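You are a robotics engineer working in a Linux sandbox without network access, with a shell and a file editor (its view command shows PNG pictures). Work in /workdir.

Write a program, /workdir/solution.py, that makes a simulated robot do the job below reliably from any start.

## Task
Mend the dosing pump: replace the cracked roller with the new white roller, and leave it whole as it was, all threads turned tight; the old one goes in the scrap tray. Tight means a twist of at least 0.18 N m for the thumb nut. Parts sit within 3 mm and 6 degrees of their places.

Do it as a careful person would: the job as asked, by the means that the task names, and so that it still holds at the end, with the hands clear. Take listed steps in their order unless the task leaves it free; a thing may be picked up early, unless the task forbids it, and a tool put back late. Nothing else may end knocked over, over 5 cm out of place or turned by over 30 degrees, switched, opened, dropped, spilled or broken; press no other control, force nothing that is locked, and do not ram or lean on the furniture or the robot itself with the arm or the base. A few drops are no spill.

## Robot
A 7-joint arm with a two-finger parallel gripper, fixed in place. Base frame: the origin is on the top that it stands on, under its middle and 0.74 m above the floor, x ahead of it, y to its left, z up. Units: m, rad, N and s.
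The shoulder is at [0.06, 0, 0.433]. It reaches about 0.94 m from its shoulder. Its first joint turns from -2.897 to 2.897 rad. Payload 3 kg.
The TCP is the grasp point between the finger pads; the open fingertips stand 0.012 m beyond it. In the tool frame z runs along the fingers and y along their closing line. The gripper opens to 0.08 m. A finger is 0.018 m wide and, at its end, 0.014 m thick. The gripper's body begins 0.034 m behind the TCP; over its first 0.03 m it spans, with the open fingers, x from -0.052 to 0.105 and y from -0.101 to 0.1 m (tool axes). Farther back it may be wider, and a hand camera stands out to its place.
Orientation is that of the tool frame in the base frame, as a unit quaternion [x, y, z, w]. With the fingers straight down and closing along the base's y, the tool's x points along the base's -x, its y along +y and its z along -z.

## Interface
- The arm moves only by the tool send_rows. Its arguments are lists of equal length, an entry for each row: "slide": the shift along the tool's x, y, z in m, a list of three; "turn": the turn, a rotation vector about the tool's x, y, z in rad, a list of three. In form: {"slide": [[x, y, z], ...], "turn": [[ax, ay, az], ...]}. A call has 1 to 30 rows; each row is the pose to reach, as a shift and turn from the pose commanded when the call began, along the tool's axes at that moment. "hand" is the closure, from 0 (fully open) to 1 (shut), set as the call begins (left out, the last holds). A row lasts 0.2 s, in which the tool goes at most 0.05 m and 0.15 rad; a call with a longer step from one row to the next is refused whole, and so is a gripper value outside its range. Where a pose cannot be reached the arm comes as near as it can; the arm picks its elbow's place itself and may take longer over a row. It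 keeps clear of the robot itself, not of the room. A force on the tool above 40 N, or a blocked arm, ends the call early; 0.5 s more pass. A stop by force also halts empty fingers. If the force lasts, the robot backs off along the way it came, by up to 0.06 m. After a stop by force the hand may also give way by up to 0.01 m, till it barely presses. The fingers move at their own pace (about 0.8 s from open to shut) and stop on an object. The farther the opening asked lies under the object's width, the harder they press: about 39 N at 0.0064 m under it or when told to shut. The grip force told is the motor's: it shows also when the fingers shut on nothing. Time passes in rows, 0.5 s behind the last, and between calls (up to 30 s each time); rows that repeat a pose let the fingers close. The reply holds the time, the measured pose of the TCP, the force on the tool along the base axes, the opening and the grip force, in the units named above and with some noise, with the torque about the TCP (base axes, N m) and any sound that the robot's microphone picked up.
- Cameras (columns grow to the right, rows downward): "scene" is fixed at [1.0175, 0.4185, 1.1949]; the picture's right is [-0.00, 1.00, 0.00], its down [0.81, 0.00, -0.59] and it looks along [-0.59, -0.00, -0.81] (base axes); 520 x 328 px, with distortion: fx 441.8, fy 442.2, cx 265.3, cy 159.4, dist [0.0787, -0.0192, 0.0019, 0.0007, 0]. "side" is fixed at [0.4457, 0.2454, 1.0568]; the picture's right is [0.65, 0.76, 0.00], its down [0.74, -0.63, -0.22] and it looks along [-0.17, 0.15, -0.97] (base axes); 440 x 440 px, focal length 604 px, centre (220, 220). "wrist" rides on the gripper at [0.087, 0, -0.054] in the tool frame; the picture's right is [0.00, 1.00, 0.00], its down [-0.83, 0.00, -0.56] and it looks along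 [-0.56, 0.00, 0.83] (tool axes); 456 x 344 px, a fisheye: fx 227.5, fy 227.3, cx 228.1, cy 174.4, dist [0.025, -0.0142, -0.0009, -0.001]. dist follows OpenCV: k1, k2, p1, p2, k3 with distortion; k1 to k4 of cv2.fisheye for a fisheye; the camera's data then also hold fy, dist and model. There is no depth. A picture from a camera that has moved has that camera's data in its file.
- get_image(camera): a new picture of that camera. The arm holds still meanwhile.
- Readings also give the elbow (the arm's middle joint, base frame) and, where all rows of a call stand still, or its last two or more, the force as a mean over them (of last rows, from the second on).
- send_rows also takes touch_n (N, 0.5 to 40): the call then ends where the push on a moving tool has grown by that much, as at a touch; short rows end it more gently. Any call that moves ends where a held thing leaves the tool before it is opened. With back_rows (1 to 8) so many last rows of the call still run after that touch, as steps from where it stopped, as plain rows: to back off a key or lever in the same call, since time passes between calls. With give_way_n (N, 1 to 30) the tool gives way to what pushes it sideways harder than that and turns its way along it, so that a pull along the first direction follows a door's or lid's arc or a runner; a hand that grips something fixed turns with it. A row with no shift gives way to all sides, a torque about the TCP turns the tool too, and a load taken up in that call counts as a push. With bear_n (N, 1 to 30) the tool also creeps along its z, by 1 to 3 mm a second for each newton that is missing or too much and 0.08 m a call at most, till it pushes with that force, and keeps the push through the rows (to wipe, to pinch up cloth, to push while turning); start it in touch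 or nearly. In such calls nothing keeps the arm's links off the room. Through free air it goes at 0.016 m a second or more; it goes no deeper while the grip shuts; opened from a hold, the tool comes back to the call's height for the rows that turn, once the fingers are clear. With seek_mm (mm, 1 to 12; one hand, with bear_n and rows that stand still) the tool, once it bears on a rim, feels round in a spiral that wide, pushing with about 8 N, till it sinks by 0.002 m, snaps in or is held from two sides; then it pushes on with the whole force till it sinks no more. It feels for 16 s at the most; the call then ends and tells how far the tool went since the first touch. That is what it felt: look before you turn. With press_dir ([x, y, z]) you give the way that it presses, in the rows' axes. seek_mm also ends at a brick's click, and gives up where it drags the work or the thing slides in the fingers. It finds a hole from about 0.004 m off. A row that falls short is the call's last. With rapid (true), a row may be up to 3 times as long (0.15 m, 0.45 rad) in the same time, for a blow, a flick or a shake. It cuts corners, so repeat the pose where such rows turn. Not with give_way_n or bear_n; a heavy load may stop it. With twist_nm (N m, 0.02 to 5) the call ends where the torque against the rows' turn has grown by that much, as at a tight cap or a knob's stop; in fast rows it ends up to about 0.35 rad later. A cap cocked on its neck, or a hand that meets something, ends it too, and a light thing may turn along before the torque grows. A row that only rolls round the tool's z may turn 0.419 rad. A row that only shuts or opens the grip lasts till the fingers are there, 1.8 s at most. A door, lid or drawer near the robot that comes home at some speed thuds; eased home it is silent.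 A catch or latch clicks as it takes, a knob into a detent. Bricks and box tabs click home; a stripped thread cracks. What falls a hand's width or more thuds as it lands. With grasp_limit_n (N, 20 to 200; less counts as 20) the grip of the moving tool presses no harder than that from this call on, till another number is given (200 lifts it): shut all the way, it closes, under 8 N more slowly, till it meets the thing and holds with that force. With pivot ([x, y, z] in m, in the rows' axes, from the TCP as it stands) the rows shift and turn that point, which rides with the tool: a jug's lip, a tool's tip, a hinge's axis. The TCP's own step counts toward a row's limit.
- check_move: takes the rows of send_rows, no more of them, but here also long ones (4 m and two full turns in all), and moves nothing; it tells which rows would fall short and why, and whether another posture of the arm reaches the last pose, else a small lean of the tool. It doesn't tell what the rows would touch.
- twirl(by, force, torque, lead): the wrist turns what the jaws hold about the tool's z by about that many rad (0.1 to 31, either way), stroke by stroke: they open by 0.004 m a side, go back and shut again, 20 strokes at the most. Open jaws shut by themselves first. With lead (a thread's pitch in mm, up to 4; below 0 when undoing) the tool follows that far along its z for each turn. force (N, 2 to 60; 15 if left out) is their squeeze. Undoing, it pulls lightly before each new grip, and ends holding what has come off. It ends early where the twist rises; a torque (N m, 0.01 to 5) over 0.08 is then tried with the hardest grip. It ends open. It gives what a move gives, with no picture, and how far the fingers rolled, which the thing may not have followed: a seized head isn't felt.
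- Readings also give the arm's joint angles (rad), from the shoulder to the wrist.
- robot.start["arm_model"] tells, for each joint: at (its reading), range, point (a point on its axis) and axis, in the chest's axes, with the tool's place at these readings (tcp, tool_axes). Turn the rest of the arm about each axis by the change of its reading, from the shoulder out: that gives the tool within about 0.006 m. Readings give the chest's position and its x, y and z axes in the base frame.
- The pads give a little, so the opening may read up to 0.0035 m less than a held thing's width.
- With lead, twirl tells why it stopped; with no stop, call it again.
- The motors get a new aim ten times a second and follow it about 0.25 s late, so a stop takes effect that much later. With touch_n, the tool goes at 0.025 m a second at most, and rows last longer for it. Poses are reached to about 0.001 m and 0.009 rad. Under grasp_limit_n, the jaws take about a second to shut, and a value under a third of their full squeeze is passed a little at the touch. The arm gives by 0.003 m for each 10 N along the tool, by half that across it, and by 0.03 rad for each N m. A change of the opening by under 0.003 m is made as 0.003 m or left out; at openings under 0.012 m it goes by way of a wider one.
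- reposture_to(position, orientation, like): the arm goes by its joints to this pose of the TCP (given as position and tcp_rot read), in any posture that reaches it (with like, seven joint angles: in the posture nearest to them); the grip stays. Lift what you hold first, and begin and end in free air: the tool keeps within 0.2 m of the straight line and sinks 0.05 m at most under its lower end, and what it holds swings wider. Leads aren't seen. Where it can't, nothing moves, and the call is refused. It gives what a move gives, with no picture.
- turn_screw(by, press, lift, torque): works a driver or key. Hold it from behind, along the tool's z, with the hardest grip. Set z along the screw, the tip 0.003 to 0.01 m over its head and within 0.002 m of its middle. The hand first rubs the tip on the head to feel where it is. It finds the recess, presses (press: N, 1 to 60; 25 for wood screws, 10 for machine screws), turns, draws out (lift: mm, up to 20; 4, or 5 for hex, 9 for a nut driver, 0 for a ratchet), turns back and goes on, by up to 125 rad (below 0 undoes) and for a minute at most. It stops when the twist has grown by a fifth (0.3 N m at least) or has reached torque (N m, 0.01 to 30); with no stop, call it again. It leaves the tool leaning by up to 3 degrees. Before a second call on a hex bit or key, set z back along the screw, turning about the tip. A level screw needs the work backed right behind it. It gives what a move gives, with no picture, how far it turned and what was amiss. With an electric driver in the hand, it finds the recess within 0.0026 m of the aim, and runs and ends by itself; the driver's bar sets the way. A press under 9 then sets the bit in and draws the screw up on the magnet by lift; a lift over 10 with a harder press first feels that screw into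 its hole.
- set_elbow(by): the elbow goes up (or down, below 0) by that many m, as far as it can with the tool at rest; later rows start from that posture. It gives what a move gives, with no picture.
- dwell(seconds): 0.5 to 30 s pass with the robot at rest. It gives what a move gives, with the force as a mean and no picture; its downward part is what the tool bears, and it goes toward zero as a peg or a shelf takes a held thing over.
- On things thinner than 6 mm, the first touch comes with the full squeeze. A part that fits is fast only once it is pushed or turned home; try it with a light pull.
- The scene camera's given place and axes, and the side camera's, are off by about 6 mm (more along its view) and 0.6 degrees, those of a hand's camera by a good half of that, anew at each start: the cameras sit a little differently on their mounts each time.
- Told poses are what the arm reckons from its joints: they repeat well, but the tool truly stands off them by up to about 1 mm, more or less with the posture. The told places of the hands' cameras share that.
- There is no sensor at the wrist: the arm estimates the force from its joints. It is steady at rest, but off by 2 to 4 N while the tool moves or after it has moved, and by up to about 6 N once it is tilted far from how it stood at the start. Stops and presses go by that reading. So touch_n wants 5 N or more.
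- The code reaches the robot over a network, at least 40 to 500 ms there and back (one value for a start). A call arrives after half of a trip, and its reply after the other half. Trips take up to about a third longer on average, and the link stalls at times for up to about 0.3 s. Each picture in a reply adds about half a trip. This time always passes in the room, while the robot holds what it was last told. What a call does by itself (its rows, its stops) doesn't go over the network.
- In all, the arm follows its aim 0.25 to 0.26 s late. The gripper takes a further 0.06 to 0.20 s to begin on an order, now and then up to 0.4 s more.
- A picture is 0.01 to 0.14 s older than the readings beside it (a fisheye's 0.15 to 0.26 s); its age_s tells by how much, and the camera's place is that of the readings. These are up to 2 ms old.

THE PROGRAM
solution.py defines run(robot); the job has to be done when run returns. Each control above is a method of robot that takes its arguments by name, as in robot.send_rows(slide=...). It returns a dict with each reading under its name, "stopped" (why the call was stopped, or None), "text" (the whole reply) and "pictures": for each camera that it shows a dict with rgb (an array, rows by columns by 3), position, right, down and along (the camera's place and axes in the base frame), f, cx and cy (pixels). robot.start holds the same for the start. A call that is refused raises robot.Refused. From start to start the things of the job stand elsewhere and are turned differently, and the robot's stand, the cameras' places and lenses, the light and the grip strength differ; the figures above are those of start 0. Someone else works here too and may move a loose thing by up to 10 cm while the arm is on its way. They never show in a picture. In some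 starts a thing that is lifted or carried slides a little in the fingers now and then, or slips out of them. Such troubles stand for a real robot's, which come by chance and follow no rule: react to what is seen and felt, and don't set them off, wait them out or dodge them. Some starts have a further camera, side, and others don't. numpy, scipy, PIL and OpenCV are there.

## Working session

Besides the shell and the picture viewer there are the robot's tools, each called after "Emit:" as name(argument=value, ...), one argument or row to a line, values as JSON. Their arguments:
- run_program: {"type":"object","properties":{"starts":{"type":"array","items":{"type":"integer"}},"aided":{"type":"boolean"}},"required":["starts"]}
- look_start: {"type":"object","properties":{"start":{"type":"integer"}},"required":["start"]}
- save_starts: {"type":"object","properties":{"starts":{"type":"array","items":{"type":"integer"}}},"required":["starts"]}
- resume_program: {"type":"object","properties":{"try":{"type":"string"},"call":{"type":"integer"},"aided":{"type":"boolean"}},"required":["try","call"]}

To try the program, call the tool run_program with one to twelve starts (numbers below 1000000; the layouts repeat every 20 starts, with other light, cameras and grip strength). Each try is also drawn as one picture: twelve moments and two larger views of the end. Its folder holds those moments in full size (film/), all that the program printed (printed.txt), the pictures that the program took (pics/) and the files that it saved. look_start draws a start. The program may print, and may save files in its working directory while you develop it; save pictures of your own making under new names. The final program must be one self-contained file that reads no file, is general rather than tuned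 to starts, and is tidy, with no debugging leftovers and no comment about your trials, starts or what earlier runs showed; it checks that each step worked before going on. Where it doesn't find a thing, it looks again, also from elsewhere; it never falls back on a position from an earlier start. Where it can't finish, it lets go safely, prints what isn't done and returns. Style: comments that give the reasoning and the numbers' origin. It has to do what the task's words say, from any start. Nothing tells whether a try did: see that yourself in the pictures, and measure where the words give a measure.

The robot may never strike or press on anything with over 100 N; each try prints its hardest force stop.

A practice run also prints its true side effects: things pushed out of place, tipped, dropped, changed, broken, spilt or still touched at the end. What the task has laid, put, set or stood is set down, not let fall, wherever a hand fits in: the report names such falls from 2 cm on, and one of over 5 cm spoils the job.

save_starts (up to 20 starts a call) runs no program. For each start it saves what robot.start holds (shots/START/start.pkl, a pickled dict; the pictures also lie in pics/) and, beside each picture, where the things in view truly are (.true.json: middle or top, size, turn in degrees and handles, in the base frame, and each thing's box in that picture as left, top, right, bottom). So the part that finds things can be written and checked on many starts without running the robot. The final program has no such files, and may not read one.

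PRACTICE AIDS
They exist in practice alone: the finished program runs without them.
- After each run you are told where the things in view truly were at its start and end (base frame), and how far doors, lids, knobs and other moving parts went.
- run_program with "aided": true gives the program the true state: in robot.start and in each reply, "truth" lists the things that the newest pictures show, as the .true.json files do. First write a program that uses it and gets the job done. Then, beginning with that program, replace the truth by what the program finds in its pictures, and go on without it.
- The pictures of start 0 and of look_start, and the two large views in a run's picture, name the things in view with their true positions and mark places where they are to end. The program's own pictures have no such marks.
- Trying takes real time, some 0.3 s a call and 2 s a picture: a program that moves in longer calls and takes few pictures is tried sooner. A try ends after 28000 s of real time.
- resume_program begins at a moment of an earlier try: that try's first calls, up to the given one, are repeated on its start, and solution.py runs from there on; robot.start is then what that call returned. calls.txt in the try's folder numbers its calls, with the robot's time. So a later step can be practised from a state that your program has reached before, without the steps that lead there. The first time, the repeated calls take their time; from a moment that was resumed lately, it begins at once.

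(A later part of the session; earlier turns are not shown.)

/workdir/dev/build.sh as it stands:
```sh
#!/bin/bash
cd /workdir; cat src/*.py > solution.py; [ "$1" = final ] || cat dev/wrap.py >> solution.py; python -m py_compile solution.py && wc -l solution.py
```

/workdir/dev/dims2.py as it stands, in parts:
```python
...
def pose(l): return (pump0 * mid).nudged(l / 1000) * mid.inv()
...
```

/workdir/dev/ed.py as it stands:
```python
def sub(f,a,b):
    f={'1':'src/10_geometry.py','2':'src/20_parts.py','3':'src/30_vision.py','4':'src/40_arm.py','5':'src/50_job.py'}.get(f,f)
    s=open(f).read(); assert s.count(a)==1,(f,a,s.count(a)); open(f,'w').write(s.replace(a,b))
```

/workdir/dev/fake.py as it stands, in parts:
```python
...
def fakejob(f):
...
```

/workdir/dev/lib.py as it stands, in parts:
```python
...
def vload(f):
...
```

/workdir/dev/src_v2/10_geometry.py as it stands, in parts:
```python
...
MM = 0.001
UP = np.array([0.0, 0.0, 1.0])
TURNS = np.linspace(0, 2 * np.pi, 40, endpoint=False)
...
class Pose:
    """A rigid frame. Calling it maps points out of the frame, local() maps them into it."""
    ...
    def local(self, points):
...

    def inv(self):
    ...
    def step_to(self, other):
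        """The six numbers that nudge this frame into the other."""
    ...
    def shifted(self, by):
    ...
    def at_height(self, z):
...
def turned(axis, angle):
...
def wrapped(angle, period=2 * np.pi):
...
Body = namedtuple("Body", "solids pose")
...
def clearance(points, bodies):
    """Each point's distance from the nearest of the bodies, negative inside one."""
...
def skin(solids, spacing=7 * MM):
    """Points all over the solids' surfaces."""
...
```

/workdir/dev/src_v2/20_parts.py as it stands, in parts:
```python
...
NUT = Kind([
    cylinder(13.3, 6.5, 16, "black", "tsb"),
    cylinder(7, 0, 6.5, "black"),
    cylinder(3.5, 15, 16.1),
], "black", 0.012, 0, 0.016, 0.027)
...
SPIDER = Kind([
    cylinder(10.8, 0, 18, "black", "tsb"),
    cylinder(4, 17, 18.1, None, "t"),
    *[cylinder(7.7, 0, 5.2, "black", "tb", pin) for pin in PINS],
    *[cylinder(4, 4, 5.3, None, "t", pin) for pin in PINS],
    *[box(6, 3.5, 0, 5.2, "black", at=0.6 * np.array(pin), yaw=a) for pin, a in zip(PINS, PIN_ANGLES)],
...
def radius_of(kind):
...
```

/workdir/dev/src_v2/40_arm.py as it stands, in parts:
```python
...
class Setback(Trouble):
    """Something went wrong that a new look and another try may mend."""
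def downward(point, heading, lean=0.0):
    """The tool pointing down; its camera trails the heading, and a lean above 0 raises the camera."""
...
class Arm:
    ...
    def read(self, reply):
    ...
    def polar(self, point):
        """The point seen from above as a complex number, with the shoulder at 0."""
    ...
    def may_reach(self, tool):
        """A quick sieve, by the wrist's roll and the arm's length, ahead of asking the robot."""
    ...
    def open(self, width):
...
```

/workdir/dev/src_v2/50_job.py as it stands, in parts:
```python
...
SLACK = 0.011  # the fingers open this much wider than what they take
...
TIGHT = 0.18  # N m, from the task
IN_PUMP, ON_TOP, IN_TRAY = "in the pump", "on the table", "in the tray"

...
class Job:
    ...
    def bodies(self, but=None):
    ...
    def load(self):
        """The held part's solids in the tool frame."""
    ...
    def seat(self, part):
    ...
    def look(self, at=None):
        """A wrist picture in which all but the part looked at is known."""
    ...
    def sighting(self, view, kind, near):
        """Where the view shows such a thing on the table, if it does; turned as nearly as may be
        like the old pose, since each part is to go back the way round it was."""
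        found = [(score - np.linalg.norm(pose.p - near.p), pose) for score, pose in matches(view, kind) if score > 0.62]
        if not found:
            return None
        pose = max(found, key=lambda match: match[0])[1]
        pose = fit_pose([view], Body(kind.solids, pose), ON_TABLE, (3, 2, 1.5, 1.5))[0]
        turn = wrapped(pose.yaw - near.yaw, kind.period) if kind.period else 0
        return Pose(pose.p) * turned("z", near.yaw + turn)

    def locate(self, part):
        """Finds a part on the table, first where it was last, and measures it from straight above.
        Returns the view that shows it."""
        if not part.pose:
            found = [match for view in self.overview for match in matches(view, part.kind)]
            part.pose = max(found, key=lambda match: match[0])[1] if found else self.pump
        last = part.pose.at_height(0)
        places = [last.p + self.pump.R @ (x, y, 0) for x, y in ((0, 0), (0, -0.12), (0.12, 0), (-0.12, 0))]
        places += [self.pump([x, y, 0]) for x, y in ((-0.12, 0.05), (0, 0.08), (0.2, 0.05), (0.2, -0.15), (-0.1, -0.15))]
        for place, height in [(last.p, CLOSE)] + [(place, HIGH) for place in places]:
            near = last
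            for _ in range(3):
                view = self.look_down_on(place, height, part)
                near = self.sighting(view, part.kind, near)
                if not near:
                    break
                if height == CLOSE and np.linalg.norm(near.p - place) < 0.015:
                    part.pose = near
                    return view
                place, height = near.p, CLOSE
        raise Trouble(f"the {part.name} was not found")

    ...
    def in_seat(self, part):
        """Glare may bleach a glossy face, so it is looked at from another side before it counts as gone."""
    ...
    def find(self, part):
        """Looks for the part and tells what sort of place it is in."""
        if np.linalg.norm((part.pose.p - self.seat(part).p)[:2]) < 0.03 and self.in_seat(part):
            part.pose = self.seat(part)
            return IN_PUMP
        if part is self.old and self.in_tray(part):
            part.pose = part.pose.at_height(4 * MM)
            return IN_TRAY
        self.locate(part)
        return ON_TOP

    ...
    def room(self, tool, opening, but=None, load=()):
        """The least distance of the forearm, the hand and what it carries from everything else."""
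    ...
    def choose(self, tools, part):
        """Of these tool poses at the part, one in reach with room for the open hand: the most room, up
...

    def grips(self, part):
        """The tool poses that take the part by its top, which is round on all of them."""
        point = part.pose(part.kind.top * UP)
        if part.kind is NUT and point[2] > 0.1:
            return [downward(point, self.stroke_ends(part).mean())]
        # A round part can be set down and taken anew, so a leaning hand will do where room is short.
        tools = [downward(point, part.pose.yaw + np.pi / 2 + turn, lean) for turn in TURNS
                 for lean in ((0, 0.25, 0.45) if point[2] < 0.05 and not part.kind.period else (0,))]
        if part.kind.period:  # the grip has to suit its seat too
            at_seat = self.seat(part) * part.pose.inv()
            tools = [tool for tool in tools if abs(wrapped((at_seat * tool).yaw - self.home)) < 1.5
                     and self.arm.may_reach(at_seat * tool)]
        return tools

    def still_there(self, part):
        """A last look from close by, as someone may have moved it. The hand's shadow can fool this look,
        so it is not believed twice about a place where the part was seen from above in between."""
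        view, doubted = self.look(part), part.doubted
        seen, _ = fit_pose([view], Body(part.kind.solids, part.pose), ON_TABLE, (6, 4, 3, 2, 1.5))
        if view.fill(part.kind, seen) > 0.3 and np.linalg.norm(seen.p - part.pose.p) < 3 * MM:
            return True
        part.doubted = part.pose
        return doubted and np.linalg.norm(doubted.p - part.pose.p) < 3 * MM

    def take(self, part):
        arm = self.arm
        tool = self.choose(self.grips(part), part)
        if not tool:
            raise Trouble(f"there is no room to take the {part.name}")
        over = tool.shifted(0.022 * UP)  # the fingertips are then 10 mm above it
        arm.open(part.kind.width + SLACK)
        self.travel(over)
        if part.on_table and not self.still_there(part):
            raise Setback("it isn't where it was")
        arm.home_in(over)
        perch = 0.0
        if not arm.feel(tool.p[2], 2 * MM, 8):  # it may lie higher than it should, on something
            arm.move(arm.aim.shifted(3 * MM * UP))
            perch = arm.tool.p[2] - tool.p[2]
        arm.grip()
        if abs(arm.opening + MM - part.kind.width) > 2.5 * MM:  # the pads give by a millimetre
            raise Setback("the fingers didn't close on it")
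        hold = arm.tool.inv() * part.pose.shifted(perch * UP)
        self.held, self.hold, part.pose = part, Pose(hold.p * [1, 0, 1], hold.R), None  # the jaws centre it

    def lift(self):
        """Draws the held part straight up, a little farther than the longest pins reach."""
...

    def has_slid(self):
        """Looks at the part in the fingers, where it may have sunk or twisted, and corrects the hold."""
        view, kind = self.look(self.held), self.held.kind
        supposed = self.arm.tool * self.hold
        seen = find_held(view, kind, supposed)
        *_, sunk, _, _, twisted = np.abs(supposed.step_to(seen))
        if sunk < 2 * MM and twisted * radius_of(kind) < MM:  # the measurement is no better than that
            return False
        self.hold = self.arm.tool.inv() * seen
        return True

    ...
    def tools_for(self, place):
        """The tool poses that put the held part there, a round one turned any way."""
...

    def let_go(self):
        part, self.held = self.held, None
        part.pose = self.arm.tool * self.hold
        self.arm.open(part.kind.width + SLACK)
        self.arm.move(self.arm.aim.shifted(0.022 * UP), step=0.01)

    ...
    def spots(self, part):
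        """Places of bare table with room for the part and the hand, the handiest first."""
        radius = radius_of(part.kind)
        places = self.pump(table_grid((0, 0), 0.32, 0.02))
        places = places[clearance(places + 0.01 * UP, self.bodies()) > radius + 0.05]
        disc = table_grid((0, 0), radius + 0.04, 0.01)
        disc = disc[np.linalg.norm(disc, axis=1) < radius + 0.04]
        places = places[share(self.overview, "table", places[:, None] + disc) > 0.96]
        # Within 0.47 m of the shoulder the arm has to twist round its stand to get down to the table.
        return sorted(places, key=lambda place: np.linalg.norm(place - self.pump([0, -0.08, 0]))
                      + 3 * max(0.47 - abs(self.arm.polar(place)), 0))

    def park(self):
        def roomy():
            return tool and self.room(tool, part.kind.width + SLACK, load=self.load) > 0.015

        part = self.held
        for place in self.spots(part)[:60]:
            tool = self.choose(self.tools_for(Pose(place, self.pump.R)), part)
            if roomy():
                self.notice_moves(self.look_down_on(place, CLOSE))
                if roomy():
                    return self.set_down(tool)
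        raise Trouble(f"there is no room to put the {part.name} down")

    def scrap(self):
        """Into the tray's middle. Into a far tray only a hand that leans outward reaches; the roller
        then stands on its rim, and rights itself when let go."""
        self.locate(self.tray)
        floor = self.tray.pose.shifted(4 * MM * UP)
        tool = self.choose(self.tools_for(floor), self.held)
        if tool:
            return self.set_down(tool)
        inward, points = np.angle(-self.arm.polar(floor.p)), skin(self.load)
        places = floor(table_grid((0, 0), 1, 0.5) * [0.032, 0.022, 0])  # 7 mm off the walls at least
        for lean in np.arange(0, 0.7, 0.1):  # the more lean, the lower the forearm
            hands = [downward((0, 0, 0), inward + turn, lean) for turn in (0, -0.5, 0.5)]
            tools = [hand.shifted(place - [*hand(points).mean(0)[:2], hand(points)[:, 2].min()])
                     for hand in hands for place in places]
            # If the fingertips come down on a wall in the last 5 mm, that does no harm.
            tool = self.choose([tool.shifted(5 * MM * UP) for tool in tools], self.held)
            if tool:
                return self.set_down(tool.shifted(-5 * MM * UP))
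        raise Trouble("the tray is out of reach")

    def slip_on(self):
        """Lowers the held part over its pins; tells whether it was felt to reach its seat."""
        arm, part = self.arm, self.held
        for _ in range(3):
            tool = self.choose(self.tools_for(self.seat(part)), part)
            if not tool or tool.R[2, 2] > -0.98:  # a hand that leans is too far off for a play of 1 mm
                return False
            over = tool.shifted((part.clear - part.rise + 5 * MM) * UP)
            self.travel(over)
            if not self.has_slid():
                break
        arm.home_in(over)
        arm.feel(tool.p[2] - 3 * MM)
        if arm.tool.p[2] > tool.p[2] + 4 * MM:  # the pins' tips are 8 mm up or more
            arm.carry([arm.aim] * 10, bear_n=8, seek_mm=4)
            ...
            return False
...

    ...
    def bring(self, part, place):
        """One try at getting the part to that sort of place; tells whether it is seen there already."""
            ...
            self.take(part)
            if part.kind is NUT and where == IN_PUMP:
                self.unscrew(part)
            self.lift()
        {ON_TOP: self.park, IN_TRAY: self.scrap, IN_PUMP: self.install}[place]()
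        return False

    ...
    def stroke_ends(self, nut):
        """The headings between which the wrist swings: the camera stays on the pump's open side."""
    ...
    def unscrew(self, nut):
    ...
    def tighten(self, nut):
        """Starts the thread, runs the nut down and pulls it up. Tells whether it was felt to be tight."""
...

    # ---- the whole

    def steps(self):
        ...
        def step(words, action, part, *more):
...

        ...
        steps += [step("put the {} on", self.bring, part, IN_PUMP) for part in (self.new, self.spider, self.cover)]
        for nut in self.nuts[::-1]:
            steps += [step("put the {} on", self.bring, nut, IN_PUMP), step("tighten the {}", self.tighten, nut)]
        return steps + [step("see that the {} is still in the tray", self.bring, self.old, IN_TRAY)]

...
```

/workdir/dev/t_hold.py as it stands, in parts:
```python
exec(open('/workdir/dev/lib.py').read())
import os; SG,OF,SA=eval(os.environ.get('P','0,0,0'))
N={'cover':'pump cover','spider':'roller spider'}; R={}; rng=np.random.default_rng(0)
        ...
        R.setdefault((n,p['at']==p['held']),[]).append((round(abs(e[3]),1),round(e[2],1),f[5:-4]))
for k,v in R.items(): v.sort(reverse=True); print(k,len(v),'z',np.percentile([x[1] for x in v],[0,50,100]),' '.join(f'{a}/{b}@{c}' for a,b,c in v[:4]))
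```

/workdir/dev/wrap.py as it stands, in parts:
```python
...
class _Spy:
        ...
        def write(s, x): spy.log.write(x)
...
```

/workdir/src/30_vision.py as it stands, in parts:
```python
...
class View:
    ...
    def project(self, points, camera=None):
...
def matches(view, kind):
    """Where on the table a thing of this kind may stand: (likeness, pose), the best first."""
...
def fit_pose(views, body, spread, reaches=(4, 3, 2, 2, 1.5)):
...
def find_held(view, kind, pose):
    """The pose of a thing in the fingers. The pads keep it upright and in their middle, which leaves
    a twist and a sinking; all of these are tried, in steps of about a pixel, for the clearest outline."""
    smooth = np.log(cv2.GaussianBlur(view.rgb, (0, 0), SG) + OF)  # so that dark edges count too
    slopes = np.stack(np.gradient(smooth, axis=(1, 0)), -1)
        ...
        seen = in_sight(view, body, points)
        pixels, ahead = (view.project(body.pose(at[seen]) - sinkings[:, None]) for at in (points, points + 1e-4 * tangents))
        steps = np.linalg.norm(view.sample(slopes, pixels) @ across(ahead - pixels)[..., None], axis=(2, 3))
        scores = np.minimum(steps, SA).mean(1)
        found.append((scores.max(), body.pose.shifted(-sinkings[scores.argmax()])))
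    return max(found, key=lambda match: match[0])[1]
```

```bash
cd /workdir && python - <<'E'
exec(open('dev/ed.py').read())
sub('3',"    return max(found, key=lambda match: match[0])[1]\n","""    best = Body(kind.solids, max(found, key=lambda match: match[0])[1])
    return fit_pose([view], best, [0.3 * MM, 0.3 * MM, MM, 0, 0, 0.05], (1.5, 1.5))[0] if RF else best.pose
""")
sub('dev/t_hold.py',"SG,OF,SA=","SG,OF,SA,RF=")
sub('dev/t_hold.py',"'0,0,0'","'0,0,0,0'")
sub('dev/t_hold.py',"print(k,len(v),","print(k,len(v),np.percentile([x[0] for x in v],[50,90]),")
E
for p in "0.7,10,0.1,0" "0.7,10,0.1,1" "0.7,4,0.12,0"; do echo $p; P=$p python dev/t_hold.py 015 016 017 | sed 's/start//g'; done
```

```text
0.7,10,0.1,0
('cover', False) 66 [0.3 0.7] z [0.  1.  2.2] 1.2/1.6@016_27/v0208 0.8/1.0@017_26/v0207 0.8/1.0@017_26/v0207 0.8/1.0@016_37/v0205
('cover', True) 74 [0.2  0.47] z [-0.4  1.   3.2] 1.2/1.5@017_26/v0356 0.8/1.0@016_37/v0208 0.8/0.9@016_27/v0211 0.7/2.0@016_38/v0362
('spider', False) 84 [0.6 1.5] z [-0.1  0.7  2. ] 2.4/0.5@017_62/v0223 2.4/0.5@017_54/v0240 2.4/0.5@017_54/v0237 2.4/0.5@017_34/v0230
('spider', True) 84 [1.2  1.74] z [-0.3  1.   2. ] 3.9/1.3@017_48/v0322 3.9/1.0@017_48/v0322 3.0/1.5@017_34/v0315 2.9/1.4@017_34/v0315
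0.7,10,0.1,1
('cover', False) 66 [0.3 0.6] z [0.2  1.15 2.2 ] 1.1/1.6@016_27/v0208 0.9/1.3@017_40/v0204 0.8/1.3@017_40/v0204 0.8/1.2@016_36/v0205
('cover', True) 74 [0.1 0.5] z [0.2 1.2 3. ] 0.9/1.2@017_26/v0356 0.7/3.0@016_38/v0362 0.7/3.0@016_38/v0362 0.7/1.5@017_26/v0356
('spider', False) 84 [0.7 1.3] z [-0.2  0.7  2. ] 2.0/1.8@017_34/v0233 1.7/0.7@017_62/v0223 1.7/-0.2@016_40/v0221 1.6/0.4@016_42/v0227
('spider', True) 84 [1.  1.8] z [-0.2  0.7  1.9] 2.3/1.3@017_34/v0315 2.2/1.1@017_34/v0315 2.2/0.4@016_33/v0232 2.0/0.9@017_48/v0322
0.7,4,0.12,0
('cover', False) 66 [0.3 0.8] z [0.  1.  2.2] 1.1/1.0@016_27/v0208 1.0/0.9@017_54/v0211 0.8/1.5@016_36/v0205 0.8/1.0@017_26/v0207
('cover', True) 74 [0.2  0.47] z [-0.4  1.   3.2] 1.2/1.5@017_26/v0356 1.1/2.0@016_38/v0362 0.8/3.2@016_38/v0362 0.8/1.0@016_37/v0208
('spider', False) 84 [0.5 1.2] z [-0.4  0.8  1.9] 2.4/0.5@017_62/v0223 2.4/0.5@017_54/v0240 2.4/0.5@017_54/v0237 2.2/1.9@017_34/v0233
('spider', True) 84 [1.1  1.77] z [-0.3  0.9  2. ] 3.9/1.0@017_48/v0322 3.0/1.5@017_34/v0315 3.0/0.8@017_48/v0322 2.3/1.0@017_40/v0298
```

```bash
cd /workdir && python - <<'E'
exec(open('dev/ed.py').read())
sub('3',"(0, 0), SG) + OF)","(0, 0), 0.7) + 10)")
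sub('3',"np.minimum(steps, SA)","np.minimum(steps, 0.1)")
sub('3',"[0] if RF else best.pose","[0]")
sub('3',"""        pixels, ahead = (view.project(body.pose(at[seen]) - sinkings[:, None]) for at in (points, points + 1e-4 * tangents))
""","""        pixels, ahead = (view.project(body.pose(points + k * tangents)[seen] - sinkings[:, None]) for k in (0, 1e-4))
""")
sub('5','IN_PUMP, ON_TOP, IN_TRAY = "in the pump", "on the table", "in the tray"','IN_PUMP, ASKEW, ON_TOP, IN_TRAY = "in the pump", "askew in the pump", "on the table", "in the tray"')
sub('5',"""        found = [(score - np.linalg.norm(pose.p - near.p), pose) for score, pose in matches(view, kind) if score > 0.62]
""","""        found = [(score - np.linalg.norm(pose.p - near.p), pose) for score, pose in matches(view, kind)
                 if score > 0.55 and np.linalg.norm(pose.p - near.p) < 0.4]
""")
sub('5',"        last = part.pose.at_height(0)\n","        last = part.pose = part.pose.at_height(0)\n")
sub('5',"""        places += [self.pump([x, y, 0]) for x, y in ((-0.12, 0.05), (0, 0.08), (0.2, 0.05), (0.2, -0.15), (-0.1, -0.15))]
""","""        places += list(self.pump([(-0.12, 0.05, 0), (0, 0.08, 0), (0.2, 0.05, 0), (0.2, -0.15, 0), (-0.1, -0.15, 0)]))
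""")
sub('5',"""        if np.linalg.norm((part.pose.p - self.seat(part).p)[:2]) < 0.03 and self.in_seat(part):
            part.pose = self.seat(part)
            return IN_PUMP
""","""        x, y, z = part.pose.p - self.seat(part).p
        if np.hypot(x, y) < 0.01 and not part.on_table:
            part.pose = self.seat(part)
            return IN_PUMP if z < 5 * MM and self.in_seat(part) else ASKEW  # it was felt home, and looks it
""")
s=open('src/50_job.py').read()
a=s.index('    def grips(self'); b=s.index('    def still_there')
s=s[:a]+'''    def grip_for(self, part):
        """A tool pose that takes the part by its top, which is round on all of them."""
        point = part.pose(part.kind.top * UP)
        if part.kind is NUT and not part.on_table:
            return downward(point, self.stroke_ends(part).mean())
        tools = [downward(point, part.pose.yaw + np.pi / 2 + turn) for turn in TURNS]
        if part.kind.period:  # the grip should suit its seat too
            seated = [self.seat(part) * part.pose.inv() * tool for tool in tools]
            tool = self.choose([tool for tool, there in zip(tools, seated)
                                if abs(wrapped(there.yaw - self.home)) < 1.5 and self.arm.may_reach(there)], part)
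            if tool:
                return tool
        # Where room or reach is short, any grip will do, even a leaning one: the part can be set down
        # in a better place and taken anew.
        leans = (0, 0.25, -0.25, 0.45, -0.45, 0.65) if part.on_table else (0,)
        return self.choose([tool * turned("y", lean) for tool in tools for lean in leans], part)

'''+s[b:]
a=s.index('    def has_slid(self'); b=s.index('    def let_go')
s=s[:a]+'''    def has_twisted(self):
        """Looks at the part in the fingers and, if it has twisted there, corrects the hold."""
        view, kind = self.look(self.held), self.held.kind
        supposed = self.arm.tool * self.hold
        twist = supposed.step_to(find_held(view, kind, supposed))[5]
        if abs(twist) * radius_of(kind) < 1.3 * MM:  # the measurement is no better than that
            return False
        self.hold = self.hold * turned("z", twist)
        return True

    # ---- putting

    def tool_for(self, place, turns=TURNS):
        """A tool pose that puts the held part there, turned by one of these angles."""
        return self.choose([place * turned("z", turn) * self.hold.inv() for turn in turns], self.held)

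'''+s[b:]
open('src/50_job.py','w').write(s)
sub('5',"tool = self.choose(self.grips(part), part)","tool = self.grip_for(part)")
sub('5',"""            raise Setback("the fingers didn't close on it")""","""            part.pose = part.pose.at_height(0)
            raise Setback("the fingers didn't close on it")""")
sub('5',"tool = self.choose(self.tools_for(Pose(place, self.pump.R)), part)","tool = self.tool_for(Pose(place, self.pump.R))")
sub('5',"tool = self.choose(self.tools_for(floor), self.held)","tool = self.tool_for(floor)")
sub('5',"tool = self.choose(self.tools_for(self.seat(part)), part)","tool = self.tool_for(self.seat(part), [0] if part.kind.period else TURNS)")
sub('5',"            if not self.has_slid():","            if not (part.kind.period and self.has_twisted()):")
sub('5',"""            if part.kind is NUT and where == IN_PUMP:
                self.unscrew(part)
            self.lift()
""","""            if part.kind is NUT and where != ON_TOP:
                self.unscrew(part)
            self.lift()
            if where == ASKEW:
                place = ON_TOP
""")
sub('5',"""    # ---- the whole
""","""    def fasten(self, nut):
        return self.bring(nut, IN_PUMP) and self.tighten(nut)

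    # ---- the whole
""")
sub('5',"""        for nut in self.nuts[::-1]:
            steps += [step("put the {} on", self.bring, nut, IN_PUMP), step("tighten the {}", self.tighten, nut)]
""","""        steps += [step("screw the {} on tight", self.fasten, nut) for nut in self.nuts[::-1]]
""")
E
python - <<'E'
exec(open('/workdir/dev/fake.py').read())
j,v=fakejob('runs/017_start52/v0316.pkl'); a=j.arm; print(a.length,a.wrist,a.shoulder)
for lean in (0,.25,.45,.65):
  print(lean,[max(r for r in np.arange(.5,1.1,.005) if a.may_reach(downward(a.point(r*1j,z),np.pi/2+h,lean)) or r<.51) for z in (.02,.18) for h in (0,1.5,2.6)])
j.spider.pose=j.sighting(v,SPIDER,j.spider.pose); t0=time.time(); t=j.grip_for(j.spider); print(time.time()-t0,t and (t.R[:,2],t.yaw-j.home))
j,v=fakejob('runs/017_start26/v0366.pkl'); t=j.grip_for(j.nuts[1]); print(t and (t.R[:,2],t.yaw-j.home,j.room(t,.038,j.nuts[1])))
E
cat dev/t_map.py
```

```text
0.7193963384143494 [ 0.08 -0.03 -0.21] [ 0.06 -0.    0.43]
0 [np.float64(0.7650000000000002), np.float64(0.7650000000000002), np.float64(0.7650000000000002), np.float64(0.7950000000000003), np.float64(0.7950000000000003), np.float64(0.7950000000000003)]
0.25 [np.float64(0.7150000000000002), np.float64(0.7600000000000002), np.float64(0.8000000000000003), np.float64(0.7400000000000002), np.float64(0.7900000000000003), np.float64(0.8350000000000003)]
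0.45 [np.float64(0.6750000000000002), np.float64(0.7500000000000002), np.float64(0.8200000000000003), np.float64(0.7000000000000002), np.float64(0.7850000000000003), np.float64(0.8600000000000003)]
0.65 [np.float64(0.6250000000000001), np.float64(0.7350000000000002), np.float64(0.8300000000000003), np.float64(0.6550000000000001), np.float64(0.7750000000000002), np.float64(0.8800000000000003)]
0.396099328994751 (array([-0.17,  0.18, -0.97]), np.float64(-0.05480677546059498))
(array([-0.39,  0.2 , -0.9 ]), np.float64(0.3096987679830474), np.float64(0.010115232821113365))
exec(open('/workdir/dev/fake.py').read())
from multiprocessing import Pool
r=sys.argv[1]
f=[f for f in sorted(glob.glob(f'runs/{r}/v*.pkl')) if load(f)['st'].startswith('take')][0]
j,v=fakejob(f); L=j.pump.inv()*j.leaflet; print(L.p,L.yaw,j.pump.local(j.arm.shoulder))
def cell(xy):
    j.new.pose=j.pump*Pose([*xy,0])
    if clearance(j.new.pose([[0,0,.003],[0,0,.02]]),j.bodies(j.new)).min()<.02 or j.leaflet.local(j.new.pose.p)[1]>0 and abs(j.leaflet.local(j.new.pose.p)[0])<.21: return '#'
    t=j.choose(j.grips(j.new),j.new)
    if not t: return 'X'
    rm=j.room(t,.031,j.new); l=np.hypot(*t.R[:2,2])
    return '!' if rm<.002 else '.' if l<.01 else str(int(l*10))
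xs=np.arange(-.22,.221,.02); t0=time.time()
with Pool(2) as P:
    for y in np.arange(.195,-.09,-.02): print('%5.0f '%(y*1000)+' '.join(P.map(cell,[(x,y) for x in xs])))
print(time.time()-t0)
```

```bash
cd /workdir && python - <<'E'
exec(open('dev/ed.py').read())
sub('5',"""        # Within 0.47 m of the shoulder the arm has to twist round its stand to get down to the table.
        return sorted(places, key=lambda place: np.linalg.norm(place - self.pump([0, -0.08, 0]))
                      + 3 * max(0.47 - abs(self.arm.polar(place)), 0))
""","""        # Within 0.47 m of the shoulder the arm has to twist round its stand to get down to the table,
        # and from beyond 0.66 m someone could move the part out of an upright hand's reach.
        out = np.hypot(*(places - self.arm.shoulder).T[:2])
        cost = np.linalg.norm(places - self.pump([0, -0.08, 0]), axis=1) + 3 * np.abs(out - np.clip(out, 0.47, 0.66))
        return places[np.argsort(cost)]
""")
E
cat > dev/t_map.py <<'E'
exec(open('/workdir/dev/fake.py').read())
from multiprocessing import Pool
r=sys.argv[1]; name=sys.argv[2]
f=[f for f in sorted(glob.glob(f'runs/{r}/v*.pkl')) if load(f)['st'].startswith('take') and name in vload(f).name][0]
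j,v=fakejob(f); L=j.pump.inv()*j.leaflet; print(L.p,L.yaw,j.pump.local(j.arm.shoulder)); part=j.parts[v.d['at']]
def cell(xy):
    part.pose=j.pump*Pose([*xy,0]); l=j.leaflet.local(part.pose.p)
    if clearance(part.pose(skin(part.kind.solids)),j.bodies(part)).min()<.003 or l[1]>0 and abs(l[0])<.21: return '#'
    t=j.grip_for(part)
    if not t: return 'X'
    rm=j.room(t,part.kind.width+SLACK,part); l=np.hypot(*t.R[:2,2])
    return '!' if rm<.002 else '.' if l<.01 else str(int(l*10))
xs=np.arange(-.16,.161,.02); t0=time.time()
with Pool(2) as P:
    for y in np.arange(.135,-.14,-.015): print('%5.0f '%(y*1000)+''.join(P.map(cell,[(x,y) for x in xs])))
E
python dev/t_map.py 017_start55 roller > /tmp/a; python dev/t_map.py 017_start55 nut > /tmp/b; python dev/t_map.py 017_start62 roller >/tmp/c;  python dev/t_map.py 017_start62 nut > /tmp/d; python dev/t_map.py 017_start62 spider > /tmp/e; head -qn1 /tmp/a /tmp/c; paste /tmp/[a-e] | tail -n +2
```

```text
[0.08 0.12 0.  ] -0.043558411413977684 [-0.41 -0.27  0.43]
[-0.13  0.1   0.  ] -0.08899305184666242 [-0.43 -0.17  0.43]
  135 .4###############	  135 .################	  135 #############XX46	  135 ##############!66	  135 ##############!46
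  120 .2###############	  120 .2###############	  120 #############!444	  120 ##############!64	  120 ##############!64
  105 ..2.........22222	  105 .222.!XXXXXXX2222	  105 #############6644	  105 #############6664	  105 ##############664
   90 .....2222........	   90 .....XXXXXXX...22	   90 #############6644	   90 #############6644	   90 ##############644
   75 .....4244!.22....	   75 ..22.4XXXXXX!2...	   75 ....XXXX#####2422	   75 ..!XXXXX#####4642	   75 ##############442
   60 ....#########....	   60 ...2#########.2..	   60 ...X#########2222	   60 ...X#########4422	   60 ...###########..!
   45 ....#########...2	   45 ...!#########!...	   45 .2.X#########2...	   45 ..XX#########!..2	   45 ..!###########...
   30 ..22#########22..	   30 ..2###########2..	   30 .22X#########24..	   30 2.X###########...	   30 ..#############..
   15 ..4###########4.#	   15 ..4###########4..	   15 ...###########4..	   15 .22###########2..	   15 ..#############..
    0 ...###########4.#	    0 ..2###########2..	    0 ...###########4..	    0 ..2###########2..	    0 ..#############..
  -15 ...###########4.#	  -15 ..2###########4..	  -15 ...###########4.2	  -15 ..2###########4..	  -15 !..###########!..
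  -30 ..22#########22..	  -30 ..2###########2..	  -30 ...2#########22..	  -30 ...###########2.2	  -30 !..###########.#.
  -45 ....#########...4	  -45 ..2!#########!2..	  -45 ..2.#########..##	  -45 ...!#########!.##	  -45 ...##############
  -60 ...2#########...#	  -60 ..22#########!2##	  -60 ...2#########..##	  -60 ..22#########.4##	  -60 ....#########..##
  -75 ....2244444#!..##	  -75 ...2444!!!X#X!2##	  -75 2...224444422!.2#	  -75 2.22244!!!!2#!!##	  -75 ....#############
  -90 .....24222###!.##	  -90 ...222444!###X4##	  -90 4....2444222##!..	  -90 2.22224444!2##X22	  -90 !.....4444#######
 -105 ......222#####..#	 -105 ....22.2!#####!2#	 -105 2.....22222####..	 -105 2....244422####!.	 -105 .......444#######
 -120 ........######.2.	 -120 ........######!..	 -120 4......222#####..	 -120 2......42.######.	 -120 6........########
 -135 ........#######..	 -135 .....22########..	 -135 4.........######.	 -135 4.......2.#######	 -135 4.......#########
```

```bash
cd /workdir && cat > dev/t_map2.py <<'E'
exec(open('/workdir/dev/fake.py').read())
from multiprocessing import Pool
F={}
for d in sorted(glob.glob('runs/0*')):
    if int(d[5:8])<15 or '016_start34' in d: continue
    f=[f for f in sorted(glob.glob(d+'/v02*.pkl')) if load(f)['st'].startswith('take') and 'new roller'==vload(f).name]
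    if f: F[int(d.split('start')[1])%20]=f[0]
def one(k):
    j,v=fakejob(F[k]); part=j.new; p0=part.pose; rng=np.random.default_rng(k); o=''; bad=[]
    while len(o)<40:
        a=rng.uniform(0,6.28); part.pose=p0.shifted(rng.uniform(.04,.1)*np.array([np.cos(a),np.sin(a),0])); l=j.leaflet.local(part.pose.p)
        if clearance(part.pose(skin(part.kind.solids)),j.bodies(part)).min()<.008 or .3>l[1]>0 and abs(l[0])<.21: continue
        t=j.grip_for(part); o+='X' if not t else '!' if j.room(t,.031,part)<.002 else '.' if t.R[2,2]<-.99 else 'l'
        if not t: bad.append((j.pump.local(part.pose.p)[:2]*1000).astype(int).tolist())
    return k,(j.pump.local(p0.p)[:2]*1000).astype(int),round(abs(j.arm.polar(p0.p)),2),{c:o.count(c) for c in 'l!X'},bad[:4]
with Pool(2) as P:
    for r in P.map(one,sorted(F),1): print(*r)
E
time python dev/t_map2.py
```

```text
0 [164  70] 0.61 {'l': 16, '!': 1, 'X': 2} [[81, 80], [154, 163]]
2 [151  34] 0.61 {'l': 24, '!': 0, 'X': 0} []
4 [ 37 120] 0.54 {'l': 13, '!': 0, 'X': 0} []
5 [136  70] 0.55 {'l': 8, '!': 0, 'X': 0} []
6 [ 127 -134] 0.51 {'l': 0, '!': 1, 'X': 0} []
7 [154 -73] 0.69 {'l': 5, '!': 1, 'X': 0} []
8 [47 93] 0.59 {'l': 14, '!': 0, 'X': 0} []
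10 [109 -81] 0.62 {'l': 9, '!': 0, 'X': 0} []
11 [126  15] 0.68 {'l': 4, '!': 2, 'X': 0} []
12 [153 -38] 0.61 {'l': 6, '!': 1, 'X': 1} [[100, 41]]
13 [207 -20] 0.64 {'l': 4, '!': 2, 'X': 1} [[167, -17]]
14 [-124  -67] 0.38 {'l': 4, '!': 0, 'X': 0} []
15 [-17  84] 0.53 {'l': 13, '!': 4, 'X': 0} []
16 [218 -36] 0.64 {'l': 0, '!': 0, 'X': 0} []
17 [-149  -20] 0.4 {'l': 2, '!': 0, 'X': 0} []
18 [-26 120] 0.52 {'l': 17, '!': 0, 'X': 0} []
19 [-108   84] 0.32 {'l': 7, '!': 2, 'X': 0} []
real	6m51.121s
user	13m1.203s
sys	0m0.168s
```

```bash
cd /workdir && dev/build.sh
```

```text
1316 solution.py
```

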